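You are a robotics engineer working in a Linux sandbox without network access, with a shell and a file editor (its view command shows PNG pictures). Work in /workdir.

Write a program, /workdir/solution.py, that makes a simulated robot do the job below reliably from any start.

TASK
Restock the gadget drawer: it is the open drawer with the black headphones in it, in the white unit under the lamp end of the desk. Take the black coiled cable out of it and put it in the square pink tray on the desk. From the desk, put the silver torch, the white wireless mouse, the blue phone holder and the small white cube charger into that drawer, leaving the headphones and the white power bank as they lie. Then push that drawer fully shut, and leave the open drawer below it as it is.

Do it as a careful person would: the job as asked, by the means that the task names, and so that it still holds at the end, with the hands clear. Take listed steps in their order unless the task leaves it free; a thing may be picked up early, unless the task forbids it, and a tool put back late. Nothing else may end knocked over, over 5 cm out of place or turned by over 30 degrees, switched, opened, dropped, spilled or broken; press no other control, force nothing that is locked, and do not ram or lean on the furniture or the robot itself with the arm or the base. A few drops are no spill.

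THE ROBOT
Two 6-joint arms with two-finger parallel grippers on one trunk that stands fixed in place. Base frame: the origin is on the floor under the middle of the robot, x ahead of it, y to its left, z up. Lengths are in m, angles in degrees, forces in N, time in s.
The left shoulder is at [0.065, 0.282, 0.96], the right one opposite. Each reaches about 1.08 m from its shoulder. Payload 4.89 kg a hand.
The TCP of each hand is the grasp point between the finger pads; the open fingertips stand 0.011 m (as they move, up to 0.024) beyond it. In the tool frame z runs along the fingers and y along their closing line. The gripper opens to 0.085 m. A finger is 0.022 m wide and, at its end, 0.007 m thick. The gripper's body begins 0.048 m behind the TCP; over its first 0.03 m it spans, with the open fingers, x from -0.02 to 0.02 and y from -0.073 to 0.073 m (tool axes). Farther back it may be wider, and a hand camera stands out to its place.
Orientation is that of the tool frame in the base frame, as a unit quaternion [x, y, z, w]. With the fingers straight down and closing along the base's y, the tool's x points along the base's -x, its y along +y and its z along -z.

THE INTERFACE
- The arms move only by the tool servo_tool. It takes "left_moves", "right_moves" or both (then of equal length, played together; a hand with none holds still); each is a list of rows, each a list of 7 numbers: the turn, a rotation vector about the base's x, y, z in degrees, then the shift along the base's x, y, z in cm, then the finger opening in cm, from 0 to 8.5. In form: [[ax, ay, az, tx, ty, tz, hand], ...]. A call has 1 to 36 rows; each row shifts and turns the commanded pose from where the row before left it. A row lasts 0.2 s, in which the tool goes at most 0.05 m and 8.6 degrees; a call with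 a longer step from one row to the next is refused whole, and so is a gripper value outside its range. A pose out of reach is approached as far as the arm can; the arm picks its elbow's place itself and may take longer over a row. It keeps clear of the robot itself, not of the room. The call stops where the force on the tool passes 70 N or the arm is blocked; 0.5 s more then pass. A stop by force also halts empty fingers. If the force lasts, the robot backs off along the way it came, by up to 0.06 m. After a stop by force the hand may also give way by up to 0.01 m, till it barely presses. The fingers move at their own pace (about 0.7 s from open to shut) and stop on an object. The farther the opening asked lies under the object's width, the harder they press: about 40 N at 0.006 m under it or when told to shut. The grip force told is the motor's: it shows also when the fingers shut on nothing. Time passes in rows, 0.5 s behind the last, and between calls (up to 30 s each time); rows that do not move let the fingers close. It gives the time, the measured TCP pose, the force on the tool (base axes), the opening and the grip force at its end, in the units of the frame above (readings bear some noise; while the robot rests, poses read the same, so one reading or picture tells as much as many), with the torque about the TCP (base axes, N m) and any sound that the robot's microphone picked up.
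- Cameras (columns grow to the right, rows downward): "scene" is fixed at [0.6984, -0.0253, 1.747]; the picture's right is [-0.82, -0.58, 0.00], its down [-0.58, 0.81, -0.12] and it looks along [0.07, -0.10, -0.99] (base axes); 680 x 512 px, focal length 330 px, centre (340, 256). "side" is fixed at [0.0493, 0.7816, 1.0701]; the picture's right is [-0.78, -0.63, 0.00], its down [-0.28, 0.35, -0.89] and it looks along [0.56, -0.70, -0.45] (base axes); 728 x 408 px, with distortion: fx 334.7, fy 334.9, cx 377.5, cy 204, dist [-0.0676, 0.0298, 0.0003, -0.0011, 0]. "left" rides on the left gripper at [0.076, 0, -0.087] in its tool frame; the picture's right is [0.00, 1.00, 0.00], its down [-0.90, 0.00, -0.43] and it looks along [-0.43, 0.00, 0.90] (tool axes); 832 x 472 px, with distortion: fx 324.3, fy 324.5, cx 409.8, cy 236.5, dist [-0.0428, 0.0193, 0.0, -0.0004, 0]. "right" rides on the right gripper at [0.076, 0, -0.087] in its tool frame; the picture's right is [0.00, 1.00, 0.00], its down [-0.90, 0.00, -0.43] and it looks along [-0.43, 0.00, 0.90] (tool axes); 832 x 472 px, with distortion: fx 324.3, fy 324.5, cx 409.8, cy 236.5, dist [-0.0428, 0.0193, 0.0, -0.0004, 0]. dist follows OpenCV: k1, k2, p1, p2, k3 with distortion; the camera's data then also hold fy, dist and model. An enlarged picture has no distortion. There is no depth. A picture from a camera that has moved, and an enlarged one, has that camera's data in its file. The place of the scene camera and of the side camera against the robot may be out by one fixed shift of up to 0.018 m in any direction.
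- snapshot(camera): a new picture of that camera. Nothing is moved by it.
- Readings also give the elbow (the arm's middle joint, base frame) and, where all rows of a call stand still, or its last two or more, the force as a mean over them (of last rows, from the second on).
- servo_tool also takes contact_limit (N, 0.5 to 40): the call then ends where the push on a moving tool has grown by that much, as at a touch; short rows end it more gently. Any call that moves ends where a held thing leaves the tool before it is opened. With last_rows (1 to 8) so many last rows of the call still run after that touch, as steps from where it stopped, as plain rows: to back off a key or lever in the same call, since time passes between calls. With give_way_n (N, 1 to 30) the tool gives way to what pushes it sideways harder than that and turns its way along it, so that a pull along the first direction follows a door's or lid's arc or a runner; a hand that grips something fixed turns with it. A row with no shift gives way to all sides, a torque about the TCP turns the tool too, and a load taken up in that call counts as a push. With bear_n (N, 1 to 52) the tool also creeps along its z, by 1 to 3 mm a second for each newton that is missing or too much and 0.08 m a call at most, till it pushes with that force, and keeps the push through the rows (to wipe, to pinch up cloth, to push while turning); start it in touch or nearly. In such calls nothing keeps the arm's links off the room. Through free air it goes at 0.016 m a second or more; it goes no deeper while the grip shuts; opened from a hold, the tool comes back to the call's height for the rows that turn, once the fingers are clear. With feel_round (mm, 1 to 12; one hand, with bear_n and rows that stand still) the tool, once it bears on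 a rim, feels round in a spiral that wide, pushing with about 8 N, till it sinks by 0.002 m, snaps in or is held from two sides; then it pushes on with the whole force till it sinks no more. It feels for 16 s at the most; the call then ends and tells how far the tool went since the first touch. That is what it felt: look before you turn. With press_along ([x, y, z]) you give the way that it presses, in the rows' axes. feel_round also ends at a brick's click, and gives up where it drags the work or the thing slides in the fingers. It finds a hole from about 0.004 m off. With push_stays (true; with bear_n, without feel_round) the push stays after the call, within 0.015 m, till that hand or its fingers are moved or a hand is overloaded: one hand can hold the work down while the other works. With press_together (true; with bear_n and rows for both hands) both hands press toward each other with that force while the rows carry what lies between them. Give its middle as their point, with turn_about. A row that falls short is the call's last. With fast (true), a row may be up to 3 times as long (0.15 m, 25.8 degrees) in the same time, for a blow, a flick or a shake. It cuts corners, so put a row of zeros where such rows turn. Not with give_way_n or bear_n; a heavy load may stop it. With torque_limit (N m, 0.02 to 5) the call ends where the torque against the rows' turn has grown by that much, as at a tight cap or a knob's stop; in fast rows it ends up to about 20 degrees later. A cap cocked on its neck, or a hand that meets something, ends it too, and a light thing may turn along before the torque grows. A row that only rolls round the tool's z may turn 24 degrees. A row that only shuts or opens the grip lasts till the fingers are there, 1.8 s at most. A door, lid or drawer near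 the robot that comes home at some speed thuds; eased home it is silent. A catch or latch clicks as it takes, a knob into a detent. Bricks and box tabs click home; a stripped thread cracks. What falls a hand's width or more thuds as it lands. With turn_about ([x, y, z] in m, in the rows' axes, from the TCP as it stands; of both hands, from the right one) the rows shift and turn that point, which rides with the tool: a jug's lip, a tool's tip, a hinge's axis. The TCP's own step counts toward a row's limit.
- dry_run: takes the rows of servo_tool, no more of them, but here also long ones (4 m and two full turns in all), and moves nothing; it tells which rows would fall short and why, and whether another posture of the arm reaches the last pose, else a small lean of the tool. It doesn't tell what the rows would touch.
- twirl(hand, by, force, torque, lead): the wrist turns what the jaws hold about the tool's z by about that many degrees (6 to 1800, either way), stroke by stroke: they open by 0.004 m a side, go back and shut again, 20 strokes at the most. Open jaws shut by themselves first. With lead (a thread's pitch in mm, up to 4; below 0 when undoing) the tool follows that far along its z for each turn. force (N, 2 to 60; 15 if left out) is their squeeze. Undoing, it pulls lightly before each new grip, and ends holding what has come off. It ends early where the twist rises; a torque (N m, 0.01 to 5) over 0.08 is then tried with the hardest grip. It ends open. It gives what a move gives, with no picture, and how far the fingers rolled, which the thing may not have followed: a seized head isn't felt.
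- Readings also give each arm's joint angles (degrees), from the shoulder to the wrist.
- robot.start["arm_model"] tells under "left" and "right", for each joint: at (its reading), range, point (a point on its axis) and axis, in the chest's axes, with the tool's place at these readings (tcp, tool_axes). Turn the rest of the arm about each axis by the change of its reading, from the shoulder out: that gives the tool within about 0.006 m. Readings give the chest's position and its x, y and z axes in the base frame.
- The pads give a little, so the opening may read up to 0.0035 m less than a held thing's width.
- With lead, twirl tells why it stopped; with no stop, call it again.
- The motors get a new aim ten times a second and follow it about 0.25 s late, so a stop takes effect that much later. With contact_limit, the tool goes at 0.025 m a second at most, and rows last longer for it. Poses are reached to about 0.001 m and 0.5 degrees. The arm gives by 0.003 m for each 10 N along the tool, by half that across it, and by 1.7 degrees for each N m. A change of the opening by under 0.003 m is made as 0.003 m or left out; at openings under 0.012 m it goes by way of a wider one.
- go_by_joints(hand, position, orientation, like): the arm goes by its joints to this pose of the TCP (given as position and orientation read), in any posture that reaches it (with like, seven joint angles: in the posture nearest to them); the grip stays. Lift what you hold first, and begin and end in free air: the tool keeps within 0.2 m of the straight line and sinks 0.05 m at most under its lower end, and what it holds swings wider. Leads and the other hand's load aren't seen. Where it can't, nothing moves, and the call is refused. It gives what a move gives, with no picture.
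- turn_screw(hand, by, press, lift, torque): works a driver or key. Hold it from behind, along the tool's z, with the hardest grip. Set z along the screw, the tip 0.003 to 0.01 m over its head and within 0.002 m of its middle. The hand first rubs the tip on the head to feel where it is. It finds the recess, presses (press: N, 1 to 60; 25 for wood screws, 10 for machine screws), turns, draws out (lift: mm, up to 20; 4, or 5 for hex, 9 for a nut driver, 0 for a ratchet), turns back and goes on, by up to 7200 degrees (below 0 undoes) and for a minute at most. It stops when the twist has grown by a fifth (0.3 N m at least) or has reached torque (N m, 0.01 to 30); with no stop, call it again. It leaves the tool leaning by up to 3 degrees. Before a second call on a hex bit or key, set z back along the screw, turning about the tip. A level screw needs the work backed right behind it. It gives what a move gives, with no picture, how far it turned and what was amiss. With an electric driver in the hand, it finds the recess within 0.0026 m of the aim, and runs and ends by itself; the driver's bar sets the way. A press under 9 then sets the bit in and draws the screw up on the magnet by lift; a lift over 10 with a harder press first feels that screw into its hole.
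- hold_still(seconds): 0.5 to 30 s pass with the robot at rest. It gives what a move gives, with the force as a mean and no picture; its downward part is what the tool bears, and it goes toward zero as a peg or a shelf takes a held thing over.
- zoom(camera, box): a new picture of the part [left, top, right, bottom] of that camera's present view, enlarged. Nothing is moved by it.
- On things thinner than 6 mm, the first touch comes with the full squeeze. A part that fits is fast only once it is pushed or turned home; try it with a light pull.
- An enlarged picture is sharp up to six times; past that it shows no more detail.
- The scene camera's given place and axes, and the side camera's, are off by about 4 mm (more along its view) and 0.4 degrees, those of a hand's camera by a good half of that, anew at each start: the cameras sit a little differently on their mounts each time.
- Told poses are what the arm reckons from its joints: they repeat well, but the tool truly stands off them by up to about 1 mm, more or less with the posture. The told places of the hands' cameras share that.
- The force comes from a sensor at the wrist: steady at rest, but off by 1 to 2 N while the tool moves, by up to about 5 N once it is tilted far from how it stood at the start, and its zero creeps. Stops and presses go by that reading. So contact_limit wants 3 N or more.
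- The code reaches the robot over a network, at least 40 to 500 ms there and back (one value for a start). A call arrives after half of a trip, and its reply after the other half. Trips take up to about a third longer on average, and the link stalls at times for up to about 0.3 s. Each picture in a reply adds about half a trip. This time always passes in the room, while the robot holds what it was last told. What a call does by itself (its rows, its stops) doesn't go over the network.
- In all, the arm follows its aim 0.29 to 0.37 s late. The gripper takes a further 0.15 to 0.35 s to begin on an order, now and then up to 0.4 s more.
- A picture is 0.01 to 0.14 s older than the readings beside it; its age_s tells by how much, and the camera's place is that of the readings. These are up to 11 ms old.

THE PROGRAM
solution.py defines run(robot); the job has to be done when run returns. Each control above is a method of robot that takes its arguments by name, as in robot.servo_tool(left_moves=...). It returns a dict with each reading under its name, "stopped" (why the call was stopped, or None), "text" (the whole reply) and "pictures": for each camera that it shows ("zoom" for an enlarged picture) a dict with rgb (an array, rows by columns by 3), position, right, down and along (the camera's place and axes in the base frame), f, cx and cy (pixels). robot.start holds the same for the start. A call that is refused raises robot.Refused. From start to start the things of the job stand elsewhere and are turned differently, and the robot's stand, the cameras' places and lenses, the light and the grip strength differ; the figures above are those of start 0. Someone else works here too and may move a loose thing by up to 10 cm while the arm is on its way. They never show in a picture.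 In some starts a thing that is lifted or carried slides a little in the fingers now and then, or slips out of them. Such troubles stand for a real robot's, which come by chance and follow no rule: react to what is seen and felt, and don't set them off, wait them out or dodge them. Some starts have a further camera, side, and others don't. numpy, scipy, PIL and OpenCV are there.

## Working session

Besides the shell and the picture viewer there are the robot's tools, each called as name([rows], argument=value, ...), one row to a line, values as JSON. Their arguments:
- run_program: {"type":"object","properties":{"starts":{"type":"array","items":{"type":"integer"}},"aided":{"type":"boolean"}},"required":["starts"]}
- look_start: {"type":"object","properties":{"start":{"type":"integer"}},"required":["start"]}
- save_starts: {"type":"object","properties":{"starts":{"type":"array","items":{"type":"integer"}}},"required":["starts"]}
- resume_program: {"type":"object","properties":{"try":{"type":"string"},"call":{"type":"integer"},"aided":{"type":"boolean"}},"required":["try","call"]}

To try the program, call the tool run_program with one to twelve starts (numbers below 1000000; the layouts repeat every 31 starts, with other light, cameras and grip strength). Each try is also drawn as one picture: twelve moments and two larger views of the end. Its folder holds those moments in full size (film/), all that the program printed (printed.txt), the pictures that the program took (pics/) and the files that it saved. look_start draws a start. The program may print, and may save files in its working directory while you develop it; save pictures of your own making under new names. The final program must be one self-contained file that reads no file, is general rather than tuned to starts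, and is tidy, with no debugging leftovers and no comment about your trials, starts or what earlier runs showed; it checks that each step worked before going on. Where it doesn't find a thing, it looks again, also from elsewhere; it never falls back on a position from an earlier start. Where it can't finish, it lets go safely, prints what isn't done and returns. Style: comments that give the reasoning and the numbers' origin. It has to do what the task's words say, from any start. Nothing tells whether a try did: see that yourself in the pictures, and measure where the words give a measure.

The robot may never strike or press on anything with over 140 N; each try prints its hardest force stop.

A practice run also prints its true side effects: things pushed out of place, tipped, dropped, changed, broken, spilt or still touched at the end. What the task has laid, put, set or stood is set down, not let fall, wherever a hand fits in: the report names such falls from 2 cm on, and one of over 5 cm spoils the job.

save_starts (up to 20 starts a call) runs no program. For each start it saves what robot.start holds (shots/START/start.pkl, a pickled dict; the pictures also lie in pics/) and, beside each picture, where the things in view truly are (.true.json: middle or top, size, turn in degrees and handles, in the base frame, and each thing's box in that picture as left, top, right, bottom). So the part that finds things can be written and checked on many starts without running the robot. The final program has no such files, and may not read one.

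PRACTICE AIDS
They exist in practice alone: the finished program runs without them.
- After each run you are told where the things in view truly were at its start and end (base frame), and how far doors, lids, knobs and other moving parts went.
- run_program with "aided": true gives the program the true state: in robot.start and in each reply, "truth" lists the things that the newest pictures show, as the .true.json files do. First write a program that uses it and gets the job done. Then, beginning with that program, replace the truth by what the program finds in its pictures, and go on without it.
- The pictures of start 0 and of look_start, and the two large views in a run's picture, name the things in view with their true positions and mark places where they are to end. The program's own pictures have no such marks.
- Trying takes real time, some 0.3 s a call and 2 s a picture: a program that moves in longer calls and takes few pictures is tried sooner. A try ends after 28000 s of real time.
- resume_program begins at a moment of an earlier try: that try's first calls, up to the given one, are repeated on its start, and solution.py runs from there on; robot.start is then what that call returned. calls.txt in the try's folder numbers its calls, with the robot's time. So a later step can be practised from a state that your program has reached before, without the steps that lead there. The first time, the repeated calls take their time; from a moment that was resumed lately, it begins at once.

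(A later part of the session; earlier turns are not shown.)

```bash
cd /workdir; cat dev/p2a.py dev/p2b.py
```

```text
# ----------------------------------------------------------------------------------------------
# Pictures. Places in a level plane are complex numbers x + iy here, which keeps turning short.
# ----------------------------------------------------------------------------------------------
def as_complex(xy):
    xy = np.asarray(xy, np.float32)
    return xy[..., 0] + 1j * xy[..., 1]


def ramp(value, low, high):
    return np.clip((value - low) / (high - low), 0, 1)


def blurred(image, sigma):
    return cv2.GaussianBlur(image, (0, 0), sigma)


class Camera:
    """A hand's camera. It sits a few millimetres off its told place; its own fingers show how."""
    MOUNT = np.array([0.076, 0, -0.087])
    AXES = np.array([[0, 1, 0], [-0.9026, 0, -0.4305], [-0.4305, 0, 0.9026]])
    # Edges of an open finger's pad as they appear in pictures, in the tool frame: from, to, and
    # the way to the brighter side.
    PAD_EDGES = np.array([[[-0.0126, 0.0435, -0.020], [-0.0126, 0.0435, 0.007], [-1, 0, 0]],
                          [[-0.0070, 0.0435, 0.0128], [0.0070, 0.0435, 0.0128], [0, 0, 1]],
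                          [[0.0085, 0.0457, -0.022], [0.0085, 0.0457, 0.007], [0, 1, 0]],
                          [[0.0045, 0.0465, -0.0242], [0.0045, 0.0495, -0.0242], [1, 0, 0]]])

    def __init__(self, picture):
        self.focal = np.array([picture["f"], picture.get("fy", picture["f"])])
        self.centre = np.array([picture["cx"], picture["cy"]])
        self.distortion = picture.get("dist", [0.0] * 5)
        self.shift = np.zeros(3)
        self.samples = []

    def pixels(self, rays):
        x, y, depth = np.moveaxis(rays, -1, 0)
        x, y = (np.clip(value / np.maximum(depth, 1e-3), -2, 2) for value in (x, y))
        k1, k2, p1, p2, k3 = self.distortion
        r2 = x * x + y * y
        bulge = 1 + r2 * (k1 + r2 * (k2 + r2 * k3)) + 2 * (p1 * y + p2 * x)
        pixels = np.stack([x * bulge + p2 * r2, y * bulge + p1 * r2], -1) * self.focal + self.centre
        return pixels.astype(np.float32)

    def calibrate(self, picture):
        """Takes a picture of the open fingers. The brightest of a few has nothing dark behind them."""
        if len(self.samples) == 3:
            return
        self.samples.append(picture["rgb"].mean(2, dtype=np.float32))
        grey = blurred(np.max(self.samples, 0), 1.0)
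        points = both_sides(np.vstack([np.linspace(a, b, 10) + side * 0.0005 * normal
                                       for side in (1, -1) for a, b, normal in self.PAD_EDGES]))
        self.shift = np.zeros(3)
        for steps in (np.arange(-10, 11) * 0.0008, np.arange(-4, 5) * 0.0002):
            shifts = self.shift + grid(steps, steps, steps)
            where = self.pixels((points - self.MOUNT - shifts[:, None]) @ self.AXES.T)
            values = cv2.remap(grey, where, None, cv2.INTER_LINEAR).reshape(len(shifts), 2, 2, -1)
            contrast = np.sqrt(np.maximum(0, values[:, :, 0] - values[:, :, 1]))
            self.shift = shifts[contrast.mean((1, 2)).argmax()]

    def unhidden(self, shape, opening):
        """Mask of the pixels that the hand itself leaves free."""
        tip, half = tip_reach(opening), opening / 2
        pad = grid([-0.013, 0.009], [half + 0.001, half + 0.009], [tip + 0.002, tip - 0.036])
        back = grid([-0.010, 0.008], [half + 0.005, half + 0.017], [tip - 0.012, tip - 0.04])
        joint = grid([-0.019, 0.016], [half + 0.002, half + 0.028], [tip - 0.044])
        root = grid([-0.019, 0.016], [0.008, 0.066 + 0.15 * opening], [-0.062 - 0.25 * opening])
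        palm = grid([-0.018, 0.018], [0, 0.04], [-0.052, -0.06])
        mask = np.ones(shape, np.float32)
        for part, side in itertools.product((pad, back, np.vstack([joint, root]), palm), (1, -1)):
            corners = self.pixels((part * [1, side, 1] - self.MOUNT - self.shift) @ self.AXES.T)
            cv2.fillConvexPoly(mask, cv2.convexHull(corners.astype(np.int32)), 0)
        return cv2.erode(mask, np.ones((7, 7)))


class View:
    """One picture of a hand's camera."""

    def __init__(self, camera, picture, opening):
        self.camera, self.sheets = camera, {}
        self.axes = np.array([picture[key] for key in ("right", "down", "along")])
        self.position = picture["position"] + camera.AXES @ camera.shift @ self.axes
        rgb = picture["rgb"].astype(np.float32)
        self.unhidden = camera.unhidden(rgb.shape[:2], opening)
        # Desk and drawer are white, and fill much of every picture: they give the exposure and
        # the colour cast.
        pixels = rgb[::4, ::4][self.unhidden[::4, ::4] > 0]
        pale = (np.ptp(pixels, axis=1) < 0.16 * pixels.max(1)) & (pixels.min(1) > 90)
        pixels = pixels[pale] if pale.sum() > 200 else pixels
        unclipped = pixels[pixels.max(1) <= max(250, np.percentile(pixels.max(1), 10))]
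        cast = np.median(unclipped / unclipped.mean(1, keepdims=True).clip(1), axis=0)
        self.rgb = blurred(rgb, 0.6) / (cast * np.median(pixels)).astype(np.float32)

    def project(self, points):
        return self.camera.pixels((points - self.position) @ self.axes.T)


def sharp_slope(layer, faint):
    """Direction of rise at sharp edges, about 1 long wherever the rise is well over faint.

    White things on white have no strong edges, so any clear one counts in full. What a coarser
    slope explains is taken off: that is the soft shadow round every thing.
    """
    fine, coarse = ((cv2.Sobel(smooth, -1, 1, 0) + 1j * cv2.Sobel(smooth, -1, 0, 1)) / 8
                    for smooth in (blurred(layer, S1), blurred(layer, S2)))
    size = abs(fine) + 1e-6
    sharp = np.maximum(0, size - KC * abs(coarse))
    return fine / size * sharp ** 2 / (cv2.dilate(sharp, np.ones((DIL, DIL))) ** 2 + faint ** 2)


class Sheet:
    """A view laid flat on a level plane, a pixel to the millimetre, as maps of what is seen."""
    PIXEL = 0.001

    def __init__(self, view, z, low, high):
        self.z, self.corner = z, as_complex(low)
        self.nadir, self.altitude = as_complex(view.position), np.float32(view.position[2] - z)
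        x, y = np.meshgrid(*(np.arange(a, b, self.PIXEL) for a, b in zip(low, high)))
        where = view.project(np.stack([x, y, np.full_like(x, z)], -1))
        rgb = cv2.remap(view.rgb, where, None, cv2.INTER_LINEAR, borderMode=cv2.BORDER_REPLICATE)
        seen = cv2.erode(cv2.remap(view.unhidden, where, None, cv2.INTER_NEAREST), np.ones((5, 5)))
        grey = rgb.mean(2)
        brighter, warmer = sharp_slope(grey, TAU), sharp_slope(rgb[..., 0] - rgb[..., 2], 2 * TAU)
        around = cv2.morphologyEx(grey, cv2.MORPH_CLOSE, np.ones((9, 9)))
        red, green, blue = cv2.split(blurred(rgb, 0.8))
        top = np.maximum(np.maximum(red, green), blue)
        scale = top + 0.1
        self.rgb = rgb
        self.maps = {name: layer * seen for name, layer in dict(
            seen=1, brighter=brighter, darker=-brighter, warmer=warmer, cooler=-warmer,
            busy=ramp(cv2.dilate(abs(brighter), np.ones((3, 3))), 0.4, 0.8),
            seam=blurred(ramp(1 - grey / (around + 0.01), 0.06, 0.25), 0.7),
            dark=ramp(top, 0.62, 0.42),
            tint=ramp((top - np.minimum(np.minimum(red, green), blue)) / scale, 0.09, 0.17),
            blue=ramp((blue - red) / scale, 0.2, 0.35),
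            pink=ramp((red - green) / scale, 0.07, 0.16),
            green=ramp((green - np.maximum(red, blue)) / scale, 0.06, 0.16)).items()}

    def map(self, name, soft=False):
        """The soft maps let a rough search, in steps of some millimetres, still find things."""
        key = (name, soft) if soft else name
        if key not in self.maps:
            layer = self.maps[key[0]]
            if not soft:
                self.maps[key] = cv2.blur(layer, (int(name[1] / self.PIXEL),) * 2)
            elif np.iscomplexobj(layer):
                self.maps[key] = SG * (blurred(layer.real, SB) + 1j * blurred(layer.imag, SB))
            else:
                self.maps[key] = blurred(layer, SB) * (1.4 if name == "seam" else 1)
        return self.maps[key]

    def vote(self, places):
        """How much this view counts at some places: near views count most."""
        places = places - self.nadir
        seen = self.read(("seen", 0.04), places.reshape(-1, 1))[:, 0]
        return (0.02 + seen) / (abs(places) ** 2 + self.altitude ** 2) ** 2

    def read(self, name, places, soft=False):
        """A map's values at a table of places, given from the point under the camera."""
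        layer = self.map(name, soft)
        where = ((places + (self.nadir - self.corner)) * (1 / self.PIXEL)).astype(np.complex64)
        values = cv2.remap(layer[..., None].view(np.float32), where[..., None].view(np.float32),
                           None, cv2.INTER_LINEAR)
        return values.view(layer.dtype).reshape(places.shape)


def dotted(corners, spacing, closed):
    """Points along a line of corners, and the normals on its right: outward, if it runs anticlockwise."""
    corners = as_complex(corners)
    starts = corners if closed else corners[:-1]
    sides = np.roll(corners, -1)[:len(starts)] - starts
    ends = np.cumsum(abs(sides))
    count = max(2, round(ends[-1] / spacing))
    at = (np.arange(count, dtype=np.float32) + 0.5) / count * ends[-1]
    side = np.searchsorted(ends, at)
    direction = sides[side] / abs(sides[side])
    return (starts + sides)[side] - (ends[side] - at) * direction, -1j * direction


class Rim:
    """Part of a thing's silhouette, and how the picture changes in crossing it inward.

    Its profile lists (inset, height) pairs; the camera sees whichever stands out farthest.
    """

    def __init__(self, corners, profile, change, weight, spacing=0.005, closed=True):
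        self.points, self.normals = dotted(corners, spacing, closed)
        self.profile, self.change, self.weight = np.array(profile, np.float32), change, weight

    def rate(self, sheet, at, turn, lift, soft):
        thin = slice(None, None, 2 if soft and len(self.points) > 16 else 1)
        normal, foot = self.normals[thin] * turn, at + self.points[thin] * turn
        out = (foot * normal.conj()).real
        rim = farthest = None
        for inset, height in self.profile:
            zoom = sheet.altitude / (sheet.altitude - height - lift)
            layer, reach = (foot - inset * normal) * zoom, (out - inset) * zoom
            rim = layer if rim is None else np.where(reach > farthest, layer, rim)
            farthest = reach if farthest is None else np.maximum(reach, farthest)
        rating = -(sheet.read(self.change, rim, soft) * normal.conj()).real
        return rating.mean(1), sheet.read("seen", rim, soft).mean(1)


class Marks:
    """Points on or beside a thing, as x, y, height, where a map should be high, or low."""

    def __init__(self, points, colour, weight):
        points = np.array(points, np.float32)
        self.points, self.heights = as_complex(points), points[:, 2]
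        self.colour, self.weight = colour, weight

    def rate(self, sheet, at, turn, lift, soft):
        places = (at + self.points * turn) * (sheet.altitude / (sheet.altitude - self.heights - lift))
        return sheet.read(self.colour, places, soft).mean(1), sheet.read("seen", places, soft).mean(1)


def likeness(parts, sheets, poses, soft=False, detail=False):
    """How well a thing in each of the poses explains the sheets, from about 0 to 1."""
    poses = np.asarray(poses, np.float32).reshape(-1, 4)
    centres, turns = as_complex(poses), np.exp(1j * np.radians(poses[:, 3]))
    votes = np.array([sheet.vote(centres) for sheet in sheets])
    votes /= votes.max(0)
    sums = np.zeros((len(parts), 2, len(poses)), np.float32)
    for sheet, vote in zip(sheets, votes):
        chosen = np.flatnonzero(vote > (0.7 if soft else 0.25))
        if len(chosen):
            where = (centres[chosen, None] - sheet.nadir, turns[chosen, None], poses[chosen, 2:3] - np.float32(sheet.z))
            for total, part in zip(sums, parts):
                total[:, chosen] += vote[chosen] * np.array(part.rate(sheet, *where, soft))
    # What is hidden speaks neither for nor against a pose, as long as most of it is seen.
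    ratings = sums[:, 0] / np.maximum(sums[:, 1], 0.7)
    if detail: return ratings, sums[:, 1]
    return np.array([part.weight for part in parts]) @ ratings


def refined(parts, sheets, pose, size):
    """Climbs from a pose to the best one near it. Size is how far the thing's ends stand out."""
    for step in (0.002, 0.001, 0.0005):
        moves = grid(*[np.arange(-2, 3)] * 2, [0], np.arange(-2, 3)) * [step, step, 0, np.degrees(step / size)]
        for _ in range(3):
            ratings = likeness(parts, sheets, pose + moves)
            pose = pose + moves[ratings.argmax()]
            if abs(moves[ratings.argmax()] / moves.max(0).clip(1e-9)).max() < 1:
                break
    return pose, ratings.max()
import os;S1,S2,KC,DIL,TAU,SB,SG=eval(os.environ.get('P','1.0,3.5,0.8,5,0.004,2.0,2.0'))


def line(corners, spacing=0.004):
    """Points along a line of (x, y, height) corners."""
    corners = np.array(corners, float)
    length = np.r_[0, np.cumsum(np.linalg.norm(np.diff(corners, axis=0), axis=1))]
    at = np.linspace(0, length[-1], 2 + int(length[-1] / spacing))
    return np.stack([np.interp(at, length, column) for column in corners.T], -1)


def both_sides(points):
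    return np.vstack([points, np.array(points) * [1, -1, 1]])


def upright(low, high):
    return [(0, low), (0, high)]


def round_bar(radius, axis):
    return [(radius * (1 - np.cos(a)), axis + radius * np.sin(a)) for a in np.radians([-35, 0, 35])]


@dataclass
class Looks:
    """How a thing appears. The hint (map, side of a square, least mean) limits the search."""
    parts: list
    hint: tuple
    least: float              # likeness from which it counts as seen
    period: float = 360.0     # it looks the same after this turn


MOUSE_BASE = mirrored([[-0.053, 0.006], [-0.048, 0.018], [-0.042, 0.024], [-0.030, 0.030], [-0.015, 0.032],
                       [0.006, 0.030], [0.030, 0.029], [0.042, 0.026], [0.050, 0.019], [0.053, 0.008]])
TORCH_SIDE = np.array([[-0.081, -0.015], [0.022, -0.015], [0.046, -0.021], [0.081, -0.022]])
LOOKS = {
    CABLE: Looks([
        Rim(circle(COIL_X, 0, COIL_OUTER, 32), upright(0.003, 0.011), "darker", 0.3, 0.007),
        Rim(circle(COIL_X, 0, COIL_INNER, 32)[::-1], upright(0.003, 0.011), "darker", 0.25, 0.007),
        Rim(rectangle(0.031, 0.055, 0.0055, 0.0175), upright(0.002, 0.008), "darker", 0.15, 0.006),
        Rim(rectangle(0.031, 0.055, -0.0165, -0.0085), upright(0.002, 0.007), "darker", 0.15, 0.006),
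        Marks(at_height(circle(COIL_X, 0, 0.030, 8), 0.008), "dark", 0.1),
        Marks(grid([0.037, 0.049], [0.0115, -0.0125], [0.006]), "dark", 0.15)],
        ("dark", 0.04, 0.06), 0.25),
    TORCH: Looks([
        Rim(TORCH_SIDE, round_bar(0.016, 0.022), "brighter", 0.35, closed=False),
        Rim(TORCH_SIDE[::-1] * [1, -1], round_bar(0.016, 0.022), "brighter", 0.35, closed=False),
        Rim([(-0.083, 0.009), (-0.083, -0.009)], upright(0.009, 0.035), "brighter", 0.08, closed=False),
        Rim([(0.083, -0.013), (0.083, 0.013)], upright(0.002, 0.042), "brighter", 0.08, closed=False),
        Marks(grid([0.052, 0.057, 0.062], [-0.009, 0.009], [0.042]), "busy", 0.1),
        Marks([(0.005, 0, 0.038), (0.016, 0, 0.038)], "dark", 0.1),
        Marks(line([(-0.075, 0, 0.037), (0.075, 0, 0.04)], 0.02), "tint", -0.6)],
        ("busy", 0.04, 0.1), 0.25),
    MOUSE: Looks([
        Rim(MOUSE_BASE, [(0, 0.004), (0, 0.010), (0.006, 0.022)], "brighter", 0.2, 0.007),
        Marks(both_sides(np.vstack([
            line([(-0.034, 0.0255, 0.020), (-0.018, 0.0285, 0.023), (0.007, 0.026, 0.022)], 0.008),
            line([(-0.043, 0.003, 0.022), (-0.041, 0.010, 0.022), (-0.030, 0.020, 0.026)], 0.008),
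            line([(0.013, 0.0225, 0.024), (0.036, 0.022, 0.018)], 0.008)])), "seam", 0.4),
        Marks(both_sides(line([(-0.005, 0.001, 0.034), (0.0, 0.0045, 0.034), (0.018, 0.0065, 0.030),
                               (0.036, 0.0055, 0.022)], 0.008)), "seam", 0.25),
        Marks([(0.004, 0, 0.034), (0.010, 0, 0.032), (0.023, 0, 0.030), (0.032, 0, 0.026),
               (0.040, 0, 0.021), (0.048, 0, 0.016)], "seam", 0.25),
        Marks(both_sides(line([(-0.034, 0.005, 0.030), (-0.018, 0.010, 0.034), (0.0, 0.014, 0.031),
                               (0.040, 0.014, 0.019)], 0.01)), "seam", -0.6),
        Marks(both_sides(line([(-0.034, 0.005, 0.030), (-0.018, 0.010, 0.034), (0.0, 0.014, 0.031),
                               (0.040, 0.014, 0.019)], 0.01)), "dark", -1.0),
        Marks(grid([-0.03, 0, 0.03], [-0.014, 0.014], [0.028]), "tint", -0.6)],
        ("seam", 0.04, 0.08), 0.3),
    HOLDER: Looks([Rim(THINGS[HOLDER].outline, upright(0, 0.023), "cooler", 0.7),
                   Marks(grid([-0.018, 0, 0.018], [-0.012, 0.012], [0.012]), "blue", 0.3)],
                  ("blue", 0.02, 0.4), 0.3, 180),
    CHARGER: Looks([
        Rim(rectangle(-0.0075, 0.0225, -0.014, 0.014), upright(0.002, 0.024), "brighter", 0.9, 0.003),
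        Rim(rectangle(-0.021, -0.009, -0.0085, -0.005), [(0, 0.014)], "brighter", 0.1, 0.002),
        Rim(rectangle(-0.021, -0.009, 0.005, 0.0085), [(0, 0.014)], "brighter", 0.1, 0.002),
        Marks(grid([0.0, 0.015], [-0.007, 0.007], [0.026]), "tint", -0.6),
        Marks(grid([0.0, 0.015], [-0.007, 0.007], [0.026]), "dark", -0.6),
        Marks(grid([0.0, 0.015], [-0.007, 0.007], [0.026]), "seam", -0.3)],
        ("busy", 0.05, 0.05), 0.25),
    TRAY: Looks([Rim(THINGS[TRAY].outline, [(0.004, 0), (0, TRAY_HEIGHT)], "warmer", 0.8, 0.008),
                 Marks(at_height(along_outline(THINGS[TRAY].outline * 0.85, 0.04), 0.015), "pink", 0.2)],
                ("pink", 0.11, 0.5), 0.3, 180),
    POWER_BANK: Looks([Rim(THINGS[POWER_BANK].outline, upright(0.003, 0.013), "brighter", 1.0, 0.007),
                       Marks(grid([-0.05, 0, 0.05], [-0.02, 0.02], [0.016]), "busy", -0.3)],
                      ("busy", 0.09, 0.03), 0.2, 180),
}


def size_of(name):
    return np.linalg.norm(THINGS[name].outline, axis=1).max()


def candidates(name, sheets, places, z, most=6):
    """The best few distinct fits of a thing among the places, as (pose, likeness), best first."""
    looks, size = LOOKS[name], size_of(name)
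    colour, side, least = looks.hint
    votes = np.array([sheet.vote(as_complex(places)) for sheet in sheets])
    hints = np.array([sheet.read((colour, side), (as_complex(places) - sheet.nadir).reshape(-1, 1) * sheet.altitude
                                 / (sheet.altitude - (z - sheet.z) - THINGS[name].height / 2))[:, 0] for sheet in sheets])
    places = places[(votes * hints).sum(0) > least * votes.sum(0)]
    turns = np.linspace(0, looks.period, int(np.radians(looks.period) * size / 0.009), endpoint=False)
    poses = np.c_[np.repeat(places, len(turns), 0), np.full(len(places) * len(turns), z), np.tile(turns, len(places))]
    if not len(poses):
        return []
    ratings = np.concatenate([likeness(looks.parts, sheets, part, True)
                              for part in np.array_split(poses, 1 + len(poses) // 3000)])
    found = []
    for _ in range(most):
        pose = poses[ratings.argmax()]
        found.append(refined(looks.parts, sheets, pose, size))
        ratings[(np.linalg.norm(poses[:, :2] - pose[:2], axis=1) < 0.01)
                & (abs(wrap(poses[:, 3] - pose[3], looks.period)) < 30)] = -1
    return sorted(found, key=lambda fit: -fit[1])
```

```bash
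cd /workdir; cat dev/p3_plan.py
```

```text
# ----------------------------------------------------------------------------------------------
# Planning: how to take a thing, where to lay it, and the way between
# ----------------------------------------------------------------------------------------------
HOVER = 0.12                  # from here the hand's camera sees all of the thing under it
TIP_GAP = 0.004               # left under the fingertips: twice the error of heights and poses
LEAST_ROOM = 0.002            # one cell of the height map
RELEASE = 0.012               # the fingers open by this much to let go


class Room:
    """What the pictures have shown so far."""

    def __init__(self):
        self.drawer = None    # the drawer's frame
        self.desk = None      # the same axes, at the desk's edge
        self.poses = {}
        self.clutter = np.zeros(HeightMap.SHAPE, np.float32)      # heights of all other things

    def heights(self, without=None):
        world = HeightMap()
        np.maximum(world.height, self.clutter, out=world.height)
        world.add(self.desk, rectangle(0, 1, -2, 2), DESK_Z)
        world.add(self.drawer, rectangle(0, FRONT_THICK, -FRONT_HALF, FRONT_HALF), FRONT_Z)
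        for side in (-1, 1):
            world.add(self.drawer, rectangle(0, 1, side * INNER_HALF, side * OUTER_HALF), WALL_Z)
        for name, pose in self.poses.items():
            thing = THINGS[name]
            if name == TRAY:
                inner = thing.outline - np.sign(thing.outline) * TRAY_WALL
                world.add(pose, np.vstack([thing.outline, thing.outline[:1], inner, inner[:1]]),
                          pose[2] + thing.height)
            elif name != without:
                world.add(pose, thing.outline, pose[2] + thing.height)
        return world

    def is_home(self, name):
        """Whether the thing was last seen lying wholly on the floor of its place."""
        pose = self.poses.get(name)
        if pose is None:
            return False
        outline = to_world(pose, THINGS[name].outline)
        if name == CABLE:
            inside = abs(to_local(self.poses[TRAY], outline)) < TRAY_HALF
            return inside.all() and pose[2] < DESK_Z + 2 * TRAY_FLOOR
        x, y = to_local(self.drawer, outline).T
        return pose[2] < DRAWER_Z + 0.005 and x.min() > 0 and abs(y).max() < OUTER_HALF


def tightness(room):
    """Cost of little clearance: none from 12 mm on, well over what the cameras may be out by."""
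    return np.where(room < LEAST_ROOM, np.inf, (np.maximum(0, 0.012 - room) / 0.004) ** 2)


@dataclass
class Grasp:
    name: str
    pose: np.ndarray          # of the thing when the hand has this stance
    stance: np.ndarray
    width: float
    opening: float
    cost: float

    @property
    def level(self):
        """The stance without its roll: the pads stand the thing square between them."""
        return self.stance * [1, 1, 1, 1, 1, 0]

    def stances_for(self, poses):
        """The stances that bring the held thing to these poses."""
        poses = np.asarray(poses, float)
        stances = np.tile(self.level, poses.shape[:-1] + (1,))
        stances[..., :2] = to_world(poses, to_local(self.pose, self.stance))
        stances[..., 2:4] += poses[..., 2:4] - self.pose[2:4]
        return stances

    @property
    def load(self):
        """The thing's outline in the tool frame, as high as the fingertips."""
        outline = to_world(self.pose, along_outline(THINGS[self.name].outline, 0.008))
        return (at_height(outline, self.pose[2] + TIP_GAP) - self.stance[:3]) @ tool_axes(self.level)


def grasps(arm, name, pose, world, each=3):
    """The best few ways to take the thing by each hold and from each side, cheapest first."""
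    thing, found = THINGS[name], []
    rolls = np.arange(-thing.most_roll, thing.most_roll + 1, 7)
    for hold, flip in itertools.product(thing.holds, (0, 180)):
        angles = grid([pose[3] + hold.turn + flip], np.arange(-35, 36, 7), rolls)
        point = np.r_[to_world(pose, hold.point[:2]), pose[2] + hold.point[2]]
        aims = np.c_[np.tile(point, (len(angles), 1)), angles]
        up = tool_axes(aims)[:, 2]
        options = []
        for spare in (0.024, 0.017, 0.011):
            opening = min(hold.width + spare, 0.085)
            tips = np.vstack([hand_balls(opening), hand_balls(hold.width)])[:, :3]
            lowest = hold.point[2] + (up @ tips.T).min(1)
            stances = backed(aims, (lowest - TIP_GAP) / up[:, 2])
            way_in = [backed(stances, by) for by in (0, 0.015, 0.03, HOVER)]
            cost, room = arm.room(world, np.stack(way_in + [raised(stances, 0.04)]), opening)
            room[0] = np.minimum(room[0], 2 * arm.room(world, stances, hold.width)[1])
            cost = (cost.max(0) + tightness(room.min(0)) + tightness(spare / 2) + hold.cost
                    + (angles[:, 1] / 25) ** 2 + (angles[:, 2] / 8) ** 2)
            options.append((cost, stances, np.full(len(cost), opening)))
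        cost, stances, opening = map(np.concatenate, zip(*options))
        pitches = set()
        for k in np.argsort(cost)[:np.isfinite(cost).sum()]:
            # Other pitches matter later, in reaching the place where the thing is laid.
            if all(abs(stances[k, 4] - pitch) > 10 for pitch in pitches) and len(pitches) < each:
                pitches.add(stances[k, 4])
                found.append(Grasp(name, pose, stances[k], hold.width, opening[k], cost[k]))
    return sorted(found, key=lambda grasp: grasp.cost)


def free_poses(name, frame, local, world, cost, most=1200):
    """Of poses given in a frame, those where the thing has room, with their costs."""
    poses = np.c_[to_world(frame, local[:, :2]), np.full(len(local), frame[2]),
                  local[:, 2] + frame[3]]
    outline = along_outline(THINGS[name].outline, 0.008)
    points = to_world(poses[:, None], np.vstack([outline, outline[::3] / 2]))
    room = world.clearance(at_height(points, frame[2] + TRAY_FLOOR / 2)).min(1)
    cost = cost + tightness(room) - 20 * np.minimum(room, 0.025)
    best = np.argsort(cost)[:min(most, np.isfinite(cost).sum())]
    return poses[best], cost[best]


def home_poses(name, room, world):
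    if name == CABLE:
        steps = np.arange(-0.02, 0.0201, 0.002)
        local = grid(steps, steps, np.arange(0, 360, 6.0))
        tray = room.poses[TRAY] + [0, 0, TRAY_FLOOR, 0]
        return free_poses(name, tray, local, world, 0.0)
    # Lying along the drawer's travel, the torch cannot roll when the drawer is pushed.
    local = grid(np.arange(0.04, 0.32, 0.006), np.arange(-0.12, 0.121, 0.006), [0, 90, 180, 270])
    cost = (np.linalg.norm(local[:, :2] - THINGS[name].slot, axis=1) / 0.04
            + (local[:, 2] % 180 > 0) * {TORCH: 5.0, MOUSE: 1.0}.get(name, 0.0))
    return free_poses(name, room.drawer, local, world, cost)


def relay_poses(name, room, world, giver, taker):
    """Free places on the desk where one arm can lay the thing and the other can take it."""
    local = grid(np.arange(0.03, 0.26, 0.01), np.arange(-0.55, 0.1, 0.01), np.arange(0, 360, 20.0))
    outline = turned(THINGS[name].outline, local[:, 2:])
    local = local[local[:, 0] + outline[..., 0].min(1) > 0.012]          # all of it on the desk
    places = to_world(room.desk, local[:, :2])
    reach = np.max([np.linalg.norm(places - arm.shoulder[:2], axis=1) for arm in (giver, taker)], 0)
    cost = np.maximum(0, reach - 0.85) / 0.04 + np.maximum(0, 0.08 - local[:, 0]) / 0.03
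    poses, cost = free_poses(name, room.desk, local, world, cost, 600)
    hold = THINGS[name].holds[0]
    points = at_height(to_world(poses, hold.point[:2]), DESK_Z + tip_reach(hold.width) + TIP_GAP)
    taking = np.full(len(poses), np.inf)
    for flip, pitch in itertools.product((0, 180), (-28, -14, 0, 14, 28)):
        stances = np.c_[points, poses[:, 3] + hold.turn + flip, np.tile([pitch, 0], (len(poses), 1))]
        posture, space = taker.room(world, stances, min(hold.width + 0.024, 0.085))
        taking = np.minimum(taking, posture + tightness(space) + (pitch / 25) ** 2)
    best = np.argsort(cost + taking)[:np.isfinite(taking).sum()]
    return poses[best], (cost + taking)[best]


def placings(arm, grasp, targets, world):
    """Cost of laying the held thing at each of the target poses."""
    poses, cost = targets
    stances = grasp.stances_for(poses)
    posture, room = arm.room(world, np.stack([stances, raised(stances, 0.07)]),
                             grasp.width + RELEASE)
    return cost + posture.max(0) + tightness(room.min(0))


def routes(arm, room, start, goal, levels):
    """Ways from one stance to another, the lowest first: up, across and down.

    The hand leaves and enters the drawer in a shaft far enough out for the wrist to pass the
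    desk's edge, and crosses the edge over the drawer, so a load is never over the floor.
    """
    start, goal = arm.unwound(start), arm.unwound(goal)
    over_walls = FRONT_Z + 0.09

    def at(stance, z, xy=None):
        return np.r_[stance[:2] if xy is None else xy, z, stance[3:]]

    low = [stance[2] < DESK_Z for stance in (start, goal)]
    if all(low):
        yield [start, goal]
        yield [start, at(start, max(start[2], over_walls)), at(goal, max(goal[2], over_walls)), goal]
    for level, out in itertools.product(levels, (None, 0.21, 0.16, 0.12)[:1 + 3 * any(low)]):
        legs = []
        for stance, is_low in zip((start, goal), low):
            if is_low:
                shaft = stance[:2] if out is None else to_world(room.desk, [-out, 0.03])
                z = max(stance[2], over_walls)
                legs.append([stance, at(stance, z), at(stance, z, shaft), at(stance, level, shaft)])
            else:
                rise = max(0.0, level - stance[2])
                legs.append([stance, backed(stance, rise / -tool_axes(stance)[2, 2])])
        a, b = legs[0][-1], legs[1][-1]
        middle = (a + b) / 2
        x, y = to_local(room.desk, middle)
        if any(low):
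            y = np.clip(to_local(room.desk, b if low[0] else a)[1], -0.06, 0.06)
            x = 0.06
        # Upright, and if need be drawn back, a hand can turn where a leaning one lacks the reach.
        for upright, back in [(False, max(x, 0.1)), (False, x), (True, x), (True, min(x, 0.06))]:
            via = np.r_[to_world(room.desk, [back, y]), middle[2:4], middle[4:] * (not upright)]
            yield legs[0] + [via] + legs[1][::-1]


def sampled(path, spacing):
    stances = [path[0]]
    for a, b in zip(path, path[1:]):
        count = 1 + int((np.linalg.norm(b[:3] - a[:3]) + np.abs(b - a)[3:].sum() / 400) / spacing)
        stances += list(np.linspace(a, b, count + 1)[1:])
    return np.array(stances[1:])


def is_clear(arm, world, path, opening, load=None):
    """Whether all of a path is in reach, with 15 mm round the hand once it is on its way."""
    stances = sampled(path, 0.015)
    cost, room = arm.room(world, stances, opening, load, headroom=0.015)
    # Straight over its ends the way is as free as the ends are, and those are checked apart.
    at_ends = np.any([(np.linalg.norm(stances[:, :2] - end[:2], axis=1) < 0.02)
                      & (abs(stances[:, 3:] - end[3:]).sum(1) < 6) & (stances[:, 2] < end[2] + 0.15)
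                      for end in (path[0], path[-1])], 0)
    return np.isfinite(cost).all() and (at_ends | (room > 0.015)).all()


def route(arm, room, world, start, goal, held=None, accept=lambda path: True):
    """The first clear way. A load is carried low, just over the things on the desk."""
    opening, load = (held.width, held.load) if held else (arm.opening, None)
    for path in routes(arm, room, start, goal, (0.815, 0.85, 0.92, 1.02)[held is None:]):
        if is_clear(arm, world, path, opening, load) and accept(path):
            return path
    return None


def transfers(arm, name, pose, targets, world):
    """(cost, grasp, target) for moving a thing with one arm, cheapest first."""
    found = []
    for grasp in grasps(arm, name, pose, world):
        # A hand that has come to look keeps its stance unless another is clearly better.
        turn = abs(arm.unwound(grasp.stance) - arm.stance)[3:].sum()
        cost = grasp.cost + min(turn / 30, 1.5)
        if not len(targets[0]) or found and cost + targets[1][0] > min(found)[0] + 3:
            continue
        costs = cost + placings(arm, grasp, targets, world)
        if np.isfinite(costs.min()):
            found.append((costs.min(), len(found), grasp, targets[0][costs.argmin()]))
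    return [(cost, grasp, target) for cost, _, grasp, target in sorted(found)]


def lifted(arm, grasp, world):
    """The stance just after the pick: up, and a little away from whatever the thing lay against."""
    shifts = np.vstack([[0, 0], circle(0, 0, 0.006, 8)])
    stances = raised(grasp.stance, 0.006) + np.c_[shifts, np.zeros((len(shifts), 4))]
    cost, room = arm.room(world, stances, grasp.width, grasp.load)
    return stances[np.argmin(cost - 1000 * np.minimum(room, 0.006))]
```

```bash
cd /workdir; cat dev/p4_job.py; cat dev/aid.py; cat dev/build.py dev/p2_vision.py
```

```text
# ----------------------------------------------------------------------------------------------
# The job
# ----------------------------------------------------------------------------------------------
TOUCH = 4.0                   # N: over the 1 to 2 N that the wrist sensor is off by in motion
ATTEMPTS = 10                 # for each thing; a relay, a slip or a moved thing each use up one
LOOK_Z = 1.02                 # the fingertips then pass over the bottle, the tallest thing


class Job:
    def __init__(self, robot):
        self.link = Link(robot)
        self.left, self.right = self.arms = Arm("left", self.link), Arm("right", self.link)
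        self.room = Room()
        self.eyes = Eyes(self.link, self.room)
        self.failed_grasps = []
        self.drawer_shut = False

    # Moving ---------------------------------------------------------------------------------
    def travel(self, arm, goal, held=None):
        path = route(arm, self.room, self.room.heights(), arm.stance, goal, held, arm.can_follow)
        if path is None:
            raise Stuck(f"the {arm.name} hand has no clear way")
        self.move(arm, path[1:], held, 0.028 if held else 0.045)

    def move(self, arm, path, held=None, step=0.045):
        done = arm.follow(path, step)
        self.check_grip(arm, held)
        if not done:
            raise Stuck(f"the {arm.name} hand was stopped on its way")

    def check_grip(self, arm, held):
        if held and not arm.grips():
            raise Stuck(f"the {THINGS[held.name].title} slipped out of the fingers")

    def park(self, arm):
        goal = np.array([0.45, 1.3 * arm.shoulder[1], 1.0, 0, 0, 0])
        if np.linalg.norm(arm.stance[:3] - goal[:3]) > 0.01:
            self.travel(arm, goal)

    def make_room_for(self, arm):
        self.park(self.right if arm is self.left else self.left)

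    # Looking --------------------------------------------------------------------------------
    def views_from(self, arm, stances):
        """Pictures from those of the stances that the hand can get to."""
        self.make_room_for(arm)
        arm.opening = 0.085
        views = []
        for stance in stances:
            try:
                self.travel(arm, stance)
            except Stuck:
                continue
            views.append(self.eyes.look(arm))
        return views

    def find_furniture(self):
        """From high over where the robot faces, so no knowledge of the room is needed."""
        views = self.eyes.start_views()
        for x, y, pitch in [(0.60, 0.25, -22), (0.68, 0.25, 0), (0.62, 0.10, -10), (0.62, 0.40, -10)]:
            self.move(self.left, [np.array([x, y, LOOK_Z, 0, pitch, 0])])
            views.append(self.eyes.look(self.left))
            if pitch > -20 and self.eyes.find_furniture(views):
                return
        raise Stuck("the desk and its open drawer were not found")

    def survey_desk(self, ahead=0.05, pitch=15):
        """Both cameras see the whole desk, at a slant: from straight above, it glares."""
        views = []
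        for arm, places in ((self.left, (0.05, -0.17, -0.38)), (self.right, (-0.3, -0.55, -0.77))):
            stances = [np.r_[to_world(self.room.desk, [ahead, y]), LOOK_Z, self.room.desk[3], pitch, 0]
                       for y in places]
            views += self.views_from(arm, stances)
        self.eyes.survey_desk(views)

    def survey_drawer(self, side=0.0):
        stances = [np.r_[to_world(self.room.drawer, [x, side]), z, self.room.drawer[3], pitch, 0]
                   for x, z, pitch in [(0.24, 0.72, -22), (0.22, 0.55, -15)]]
        self.eyes.survey_drawer(self.views_from(self.left, stances))

    def search(self, name, near=None):
        """Looks for a thing first where it was last known to be, then everywhere, twice over."""
        surveys = [self.survey_desk, self.survey_drawer]
        if near is not None and to_local(self.room.desk, near)[0] < 0:
            surveys.reverse()
        for survey in surveys + [lambda: self.survey_desk(0.12, 5), lambda: self.survey_drawer(0.06),
                                 lambda: self.survey_desk(-0.02, 25)]:
            if name in self.room.poses:
                return
            survey()
        if name not in self.room.poses:
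            raise Lost(f"the {THINGS[name].title} was not found")

    # Taking and laying ----------------------------------------------------------------------
    def targets(self, arm, name, world):
        """Only the left arm reaches into the drawer; the right one lays things where it can."""
        if arm is self.left:
            return home_poses(name, self.room, world)
        return relay_poses(name, self.room, world, self.right, self.left)

    def plan(self, name):
        world, pose = self.room.heights(name), self.room.poses[name]
        options = []
        for arm, extra in ((self.left, 0.0), (self.right, 5.0)):
            if not options or options[0][0] > extra:
                options += [(cost + extra + 4 * self.failures_like(grasp), arm, grasp, target)
                            for cost, grasp, target
                            in transfers(arm, name, pose, self.targets(arm, name, world), world)]
                options.sort(key=lambda option: option[0])
        for _, arm, grasp, target in options:
            if route(arm, self.room, world, raised(grasp.stance, 0.05),
                     raised(grasp.stances_for(target), 0.055), grasp):
                return arm, grasp
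        raise Stuck(f"neither arm can take the {THINGS[name].title} where it lies")

    def failures_like(self, grasp):
        return sum(np.linalg.norm(stance[:3] - grasp.stance[:3]) < 0.012
                   and abs(wrap(stance - grasp.stance)[3:]).sum() < 20
                   for stance in self.failed_grasps)

    def approach(self, name):
        """Brings a hand just over the thing, planning anew as long as it is seen elsewhere."""
        arm, grasp = self.plan(name)
        for _ in range(5):
            self.failed_grasps.append(grasp.stance)
            self.make_room_for(arm)
            arm.opening = 0.085
            self.travel(arm, backed(grasp.stance, HOVER))
            self.look_again(arm, name)
            self.failed_grasps.pop()
            came, (arm, grasp) = arm, self.plan(name)
            change = abs(arm.unwound(backed(grasp.stance, HOVER)) - came.stance)
            if arm is came and change[:3].max() < 0.04 and change[3:].max() < 20:
                # A last look from just over it shows whether it has been moved meanwhile.
                arm.opening = grasp.opening
                self.move(arm, [backed(grasp.stance, THINGS[name].height + 0.02)], step=0.03)
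                if self.eyes.still_there(name, self.eyes.look(arm)):
                    return arm, grasp
                self.move(arm, [backed(grasp.stance, HOVER)])
        raise Stuck(f"the {THINGS[name].title} is not seen twice in one place")

    def look_again(self, arm, name):
        self.eyes.update(self.eyes.look(arm), name)
        if name not in self.room.poses:
            raise Stuck(f"the {THINGS[name].title} is not where it was")

    def take(self, name):
        arm, grasp = self.approach(name)
        self.failed_grasps.append(grasp.stance)
        arm.follow([grasp.stance], 0.004, contact_limit=TOUCH)
        if np.linalg.norm(arm.stance[:3] - grasp.stance[:3]) > 0.005:
            raise Stuck(f"the fingers met something on their way to the {THINGS[name].title}")
        arm.set_opening(grasp.width - 0.013)
        if not -0.006 < arm.reading("gripper_width") - grasp.width < 0.005:
            raise Stuck(f"the fingers did not close on the {THINGS[name].title} as they should")
        self.failed_grasps.pop()
        grasp.stance = arm.stance
        del self.room.poses[name]
        clear = lifted(arm, grasp, self.room.heights())
        self.move(arm, [clear, raised(clear, 0.044)], grasp, step=0.015)
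        return arm, grasp

    def lay(self, arm, held):
        """Sets the held thing down by touch; where it meets something too high, tries beside."""
        blocked, looked = [], False
        for _ in range(8):
            world = self.room.heights()
            poses, cost = self.targets(arm, held.name, world)
            for pose in blocked:
                apart = np.linalg.norm(poses[:, :2] - pose[:2], axis=1)
                cost = cost + 6 * (apart < (0.005 if held.name == CABLE else 0.025))
            turn = abs(wrap(held.stances_for(poses)[:, 3] - arm.stance[3]))
            cost = placings(arm, held, (poses, cost + looked * np.minimum(turn / 30, 1.5)), world)
            if not np.isfinite(cost).any():
                break
            target = poses[cost.argmin()]
            stance = held.stances_for(target)
            above = raised(stance, 0.055)
            change = abs(arm.unwound(above) - arm.stance)
            if not looked or change[:3].max() > 0.04 or change[3:].max() > 20:
                self.travel(arm, above, held)
                self.eyes.update_holding(self.eyes.look(arm, held), held)
                looked = True
                continue
            self.move(arm, [above, raised(stance, 0.04)], held, step=0.02)
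            arm.follow([raised(stance, -0.006)], 0.004, contact_limit=TOUCH)
            self.check_grip(arm, held)
            # It may have slid down in the fingers, but not by as much as any obstacle is high.
            if arm.stance[2] - stance[2] < 0.011:
                self.release(arm, held, target)
                return
            blocked.append(target)
            looked = False
        raise Stuck(f"no free place was found for the {THINGS[held.name].title}")

    def release(self, arm, held, target):
        stance = arm.stance
        arm.set_opening(arm.reading("gripper_width") + RELEASE)
        self.room.poses[held.name] = target
        self.move(arm, [raised(stance, 0.05)], step=0.015)
        self.move(arm, [backed(raised(stance, 0.05), HOVER - 0.04)])
        self.eyes.confirm(self.eyes.look(arm), held.name)

    def let_go(self):
        """Leaves both hands empty and clear; what one still holds is set down under it."""
        for arm in self.arms:
            start = arm.stance
            if arm.grips():
                over_desk = to_local(self.room.desk, start)[0] > 0
                floor = (DESK_Z if over_desk else DRAWER_Z) + 0.02
                arm.follow([raised(start, floor - start[2])], 0.005, contact_limit=TOUCH)
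            if arm.opening < 0.085:
                arm.set_opening(max(arm.opening, arm.reading("gripper_width")) + RELEASE)
                height = arm.stance[2] - (DESK_Z if start[2] > DESK_Z else DRAWER_Z)
                arm.follow([raised(arm.stance, max(0.0, 0.11 - height))], 0.02)

    def bring(self, name):
        """Brings a thing to its place, and says whether it was seen or felt to lie there."""
        near = None
        for _ in range(ATTEMPTS):
            arm = None
            try:
                for needed in (name, TRAY)[:1 + (name == CABLE)]:
                    self.search(needed, near)
                if self.room.is_home(name):
                    break
                near = self.room.poses[name]
                arm, held = self.take(name)
                self.lay(arm, held)
            except Lost as trouble:
                print(trouble)
                break
            except Stuck as trouble:
                print(f"{trouble}; trying again")
                near = near if arm is None else arm.stance
                self.let_go()
                self.room.poses.pop(name, None)
        return self.room.is_home(name)

    # Shutting the drawer --------------------------------------------------------------------
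    def shut_drawer(self):
        arm, drawer = self.left, self.room.drawer
        shut = to_local(drawer, self.room.desk)[0] + OVERHANG        # where its face ends up

        def at(x, z, pitch, y=0.0):
            return np.r_[to_world(drawer, [x, y]), z, drawer[3], pitch, 0]

        # The wrist has to stay off the robot's own plate, so the hand comes down leaning back.
        self.make_room_for(arm)
        arm.opening = 0.0
        world = self.room.heights()
        self.travel(arm, at(min(0.15, shut - 0.17), 0.53, -15))
        for gap, y, pitch in itertools.product((0.05, 0.04, 0.03), (0, -0.13, -0.19), (-15, -30, -40)):
            path = [arm.stance, at(0.08, 0.49, pitch, y), at(-gap, 0.47, pitch, y),
                    at(-gap, 0.41, pitch, y), at(-gap - 0.005, 0.385, pitch / 2, y),
                    at(-gap, 0.385, 0)]
            if arm.room(world, sampled(path, 0.004), 0.0)[1].min() > 0.006 and arm.can_follow(path):
                self.move(arm, path[1:], step=0.03)
                break
        else:
            raise Stuck("the hand cannot get in front of the drawer")
        # The side of the fingers pushes until the wrist nears the desk, then their tips do.
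        side, tips = 0.011, 0.025
        self.move(arm, [at(0.0, 0.385, 0)], step=0.004)
        self.move(arm, [at(shut - 0.15 - side, 0.385, 0)], step=0.01)
        self.move(arm, [at(shut - 0.20, 0.385, 0), at(shut - 0.20, 0.36, 45)], step=0.02)
        self.move(arm, [at(shut - 0.165, 0.36, 45)], step=0.005)
        self.move(arm, [at(shut - tips - 0.03, 0.36, 45)], step=0.01)
        # Eased home, and pressed harder only if it stops short of the unit's face.
        for push in (15, 30, 40):
            arm.follow([at(shut - tips + 0.015, 0.36, 45)], 0.0012, contact_limit=push)
            self.drawer_shut = to_local(drawer, arm.stance)[0] + tips > shut - 0.005
            if self.drawer_shut:
                break
        self.move(arm, [at(shut - 0.16, 0.40, 45), at(shut - 0.19, 0.56, 0)], step=0.03)
        self.drawer_shut &= self.eyes.sees_drawer_shut(self.eyes.look(arm))

    # All of it ------------------------------------------------------------------------------
    def work(self):
        self.find_furniture()
        self.survey_desk()
        self.survey_drawer()
        for name in (CABLE, *GADGETS):
            self.bring(name)
        # A thing that was in the way may be gone by now, and one laid down may have been moved.
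        self.eyes.confirm_all(self.views_from(self.left, [
            np.r_[to_world(self.room.desk, [0.05, -0.3]), LOOK_Z, self.room.desk[3], 15, 0],
            np.r_[to_world(self.room.drawer, [0.22, 0]), 0.6, self.room.drawer[3], -15, 0]]))
        if all([self.bring(name) for name in (CABLE, *GADGETS)]):
            self.shut_drawer()

    def undone(self):
        places = {name: "pink tray" if name == CABLE else "drawer" for name in (CABLE, *GADGETS)}
        return ([f"the {THINGS[name].title} is not in the {place}"
                 for name, place in places.items() if not self.room.is_home(name)]
                + ["the drawer is not shut"] * (not self.drawer_shut))


def run(robot):
    job = Job(robot)
    try:
        job.work()
        for arm in job.arms:
            job.park(arm)
    except (Stuck, robot.Refused) as trouble:
        print(f"Giving up: {trouble}")
        if job.room.desk is not None:
            job.let_go()
    undone = job.undone()
    print("Not done: " + "; ".join(undone) if undone else "The drawer is restocked and shut.")


# ============================ dev only: logging and truth ============================
import pickle as _pk, sys as _sys
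_print = print; _trace_file = open('trace.txt', 'w')
def print(*a):
    _print(*a, file=_trace_file, flush=True)
    t = ' '.join(map(str, a))
    if not t.startswith(('[', ' ', 'drawer')): _print(t)
np.set_printoptions(suppress=True, linewidth=200, precision=4)
_N = {CABLE:'coiled cable',TORCH:'torch',MOUSE:'white wireless mouse',HOLDER:'blue phone holder',CHARGER:'small white charger',TRAY:'pink tray',MUG:'mug',BOTTLE:'water bottle',HEADPHONES:'headphones',POWER_BANK:'power bank'}
def _things(reply):
    t = reply.get('truth')
    if t is None: return {}
    t = t['things'] if isinstance(t, dict) else t
    return {x['name']: x for x in t if 'centre' in x}
def _pose(T, name):
    t = T.get(_N[name])
    if t is None: return None
    yaw = t['yaw'] + {TRAY: 90, POWER_BANK: 90, HEADPHONES: 90}.get(name, 0)
    z = t['foot_top_z'][0]
    for s in (DRAWER_Z, DESK_Z, DESK_Z + TRAY_FLOOR):
        if abs(z - s) < 0.0021: z = s
    return np.array([*t['centre'][:2], z, yaw], float)

class _Robot:
    """counts calls, keeps the last snapshot's truth"""
    def __init__(s, robot):
        s._r, s.start, s.Refused, s.n, s.last = robot, robot.start, robot.Refused, 0, None
    def __getattr__(s, k):
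        f = getattr(s._r, k)
        def call(**a):
            s.n += 1
            r = f(**a); s.last = r
            if k == 'servo_tool' and (r['stopped'] and 'as much as was asked' not in r['stopped'] or 'heard' in r['text'] or 'out of reach' in r['text']):
                h = 'left' if 'left_moves' in a else 'right'
                print(f'   [{s.n}] t={r["clock"]} {h} at', r[h+'_position'], 'F', r[h+'_force'], 'w', r[h+'_gripper_width'], '|', str(r['stopped'])[:95], [l for l in r['text'].split('\n') if 'heard' in l or 'out of reach' in l])
            if k == 'dry_run' and 'fall short' in r['text']: print(f'   [{s.n}] dry:', r['text'][:200].replace('\n', ' '))
            return r
        return call

_LOG = []
_look0 = Eyes.look
def _look(self, arm, held=None, **k):
    view = _look0(self, arm, held, **k)
    rb = self.link.robot
    view.T = _things(rb.last)
    f = _sys._getframe(1); chain = []
    while f and len(chain) < 3:
        chain.append(f.f_code.co_name); f = f.f_back
    names = [v for v in (_sys._getframe(1).f_locals.get('name'), getattr(_sys._getframe(1).f_locals.get('held'), 'name', None)) if v]
    _LOG.append(dict(n=rb.n, arm=arm.name, chain=chain, name=names[0] if names else None, truth=view.T, stance=arm.stance, width=arm.reading('gripper_width'),
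        held=None if held is None else dict(name=held.name, pose=held.pose.copy(), stance=held.stance.copy(), width=held.width),
        state={k: v for k, v in self.link.state.items() if k not in ('pictures', 'truth', 'text', 'arm_model')},
        poses={k: v.copy() for k, v in self.room.poses.items()}, drawer=self.room.drawer, desk=self.room.desk))
    return view
Eyes.look = _look

def _trace(cls, name, show=lambda r: ''):
    f = getattr(cls, name)
    def g(self, *a, **k):
        r = f(self, *a, **k)
        print(f'[{self.link.robot.n}] t={self.link.state["clock"]} {name}', *[x for x in a if isinstance(x, str)], show(r))
        return r
    setattr(cls, name, g)
_g = lambda r: f'{r[0].name} stance {r[1].stance[:3].round(3)} {r[1].stance[3:].round()} open {r[1].opening:.3f} w {r[1].width} cost {r[1].cost:.1f} gripw {r[0].reading("gripper_width")}'
_trace(Job, 'take', _g); _trace(Job, 'bring', str); _trace(Job, 'shut_drawer')


if _AID:
    def _see(self, views, names):
        for name in names:
            for view in views[::-1]:
                p = _pose(view.T, name)
                if p is not None:
                    old = self.room.poses.get(name)
                    if old is not None and (np.linalg.norm(old[:3] - p[:3]) > 0.004 or abs(wrap(old[3] - p[3])) > 5):
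                        print('      seen elsewhere:', name, old, '->', p, 'tilt', view.T[_N[name]]['tilt'])
                    if view.T[_N[name]]['tilt'] > 5: print('      TILTED', name, view.T[_N[name]])
                    self.room.poses[name] = p
                    break
    def _ff(self, views):
        d = views[-2].T['left unit middle drawer']
        x, y = d['centre'][0] - 0.608 + d['now'] - 0.41, d['centre'][1]
        self.room.desk = np.array([0.74 + x, y, DESK_Z, 0.]); self.room.drawer = np.array([0.75 + x - d['now'], y, DRAWER_Z, 0.])
        w = HeightMap(); o4 = np.array([x, y - .25, 0, 0])
        w.add(np.array([.87,.19,0,-20])+o4,rectangle(-.07,.07,-.012,.012),DESK_Z+.03)
        w.add(np.array([.84,.33,0,8])+o4,rectangle(-.04,.04,-.04,.04),DESK_Z+.03)
        w.add(np.array([1.085,-.45,0,0])+o4,rectangle(-.04,.04,-.06,.06),DESK_Z+.03)
        w.add(np.array([1.02,0,0,0])+o4,rectangle(0,.4,-.35,.2),DESK_Z+.004)
        self.room.clutter = w.height
        print('drawer', self.room.drawer, d['now'])
        return True
    def _still(self, name, view):
        p, old = _pose(view.T, name), self.room.poses[name]
        ok = p is not None and np.linalg.norm(p[:2] - old[:2]) < 0.004 and abs(wrap(p[3] - old[3])) < 6
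        if not ok: print('      moved after the hover look:', name, old, p)
        return ok
    def _hold(self, view, held):
        _see(self, [view], [n for n in _N if n != held.name])
        arm = [a for a in ('left', 'right') if a == _LOG[-1]['arm']][0]
        st, t = _LOG[-1]['stance'], view.T.get(_N[held.name])
        if t is None: print('      held thing not in truth'); return
        now = np.array([*t['centre'][:2], t['centre'][2] - t['size'][2] / 2, t['yaw']])
        exp = np.r_[st[:2] - turned(held.stance[:2] - held.pose[:2], st[3] - held.stance[3]), st[2] - held.stance[2] + held.pose[2], held.pose[3] + st[3] - held.stance[3]]
        d = now - exp; d[3] = wrap(d[3])
        if abs(d[:3]).max() > 0.002 or abs(d[3]) > 3 or t['tilt'] > 3: print('      in hand off by', d, 'tilt', t['tilt'])
        if held.name == CABLE: held.pose, held.stance = np.r_[now[:2], exp[2], now[3]], st.copy()
    def _upd(self, view, name):
        if _pose(view.T, name) is None: self.room.poses.pop(name, None)
        _see(self, [view], _N)
    Eyes.find_furniture = _ff
    Eyes.survey_desk = Eyes.survey_drawer = Eyes.confirm_all = lambda self, views: _see(self, views, _N)
    Eyes.update = _upd
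    Eyes.confirm = lambda self, view, name: _see(self, [view], _N)
    Eyes.still_there = _still
    Eyes.update_holding = _hold
    Eyes.sees_drawer_shut = lambda self, view: print('drawer now', [(k, v['now']) for k, v in view.T.items() if 'now' in v]) or True

_run0 = run
def run(robot):
    try:
        _run0(_Robot(robot))
    finally:
        _pk.dump(_LOG, open('log.pkl', 'wb'))
import sys
mode=sys.argv[1]
s=''.join(open(f'/workdir/dev/{p}.py').read() for p in ('p1_core','p2_vision','p3_plan','p4_job'))
if mode!='final': s+=f'\n_AID={mode=="aid"}\n'+open('/workdir/dev/aid.py').read()
compile(s,'solution.py','exec')
open(sys.argv[2] if sys.argv[2:] else '/workdir/solution.py','w').write(s)
print(mode,len(s.split('\n')),'lines')


class View:
    def __init__(self, picture):
        self.picture = picture


class Eyes:
    def __init__(self, link, room):
        self.link, self.room = link, room

    def start_views(self):
        return []

    def look(self, arm, held=None):
        return View(self.link.robot.snapshot(camera=arm.name)["pictures"][arm.name])
```

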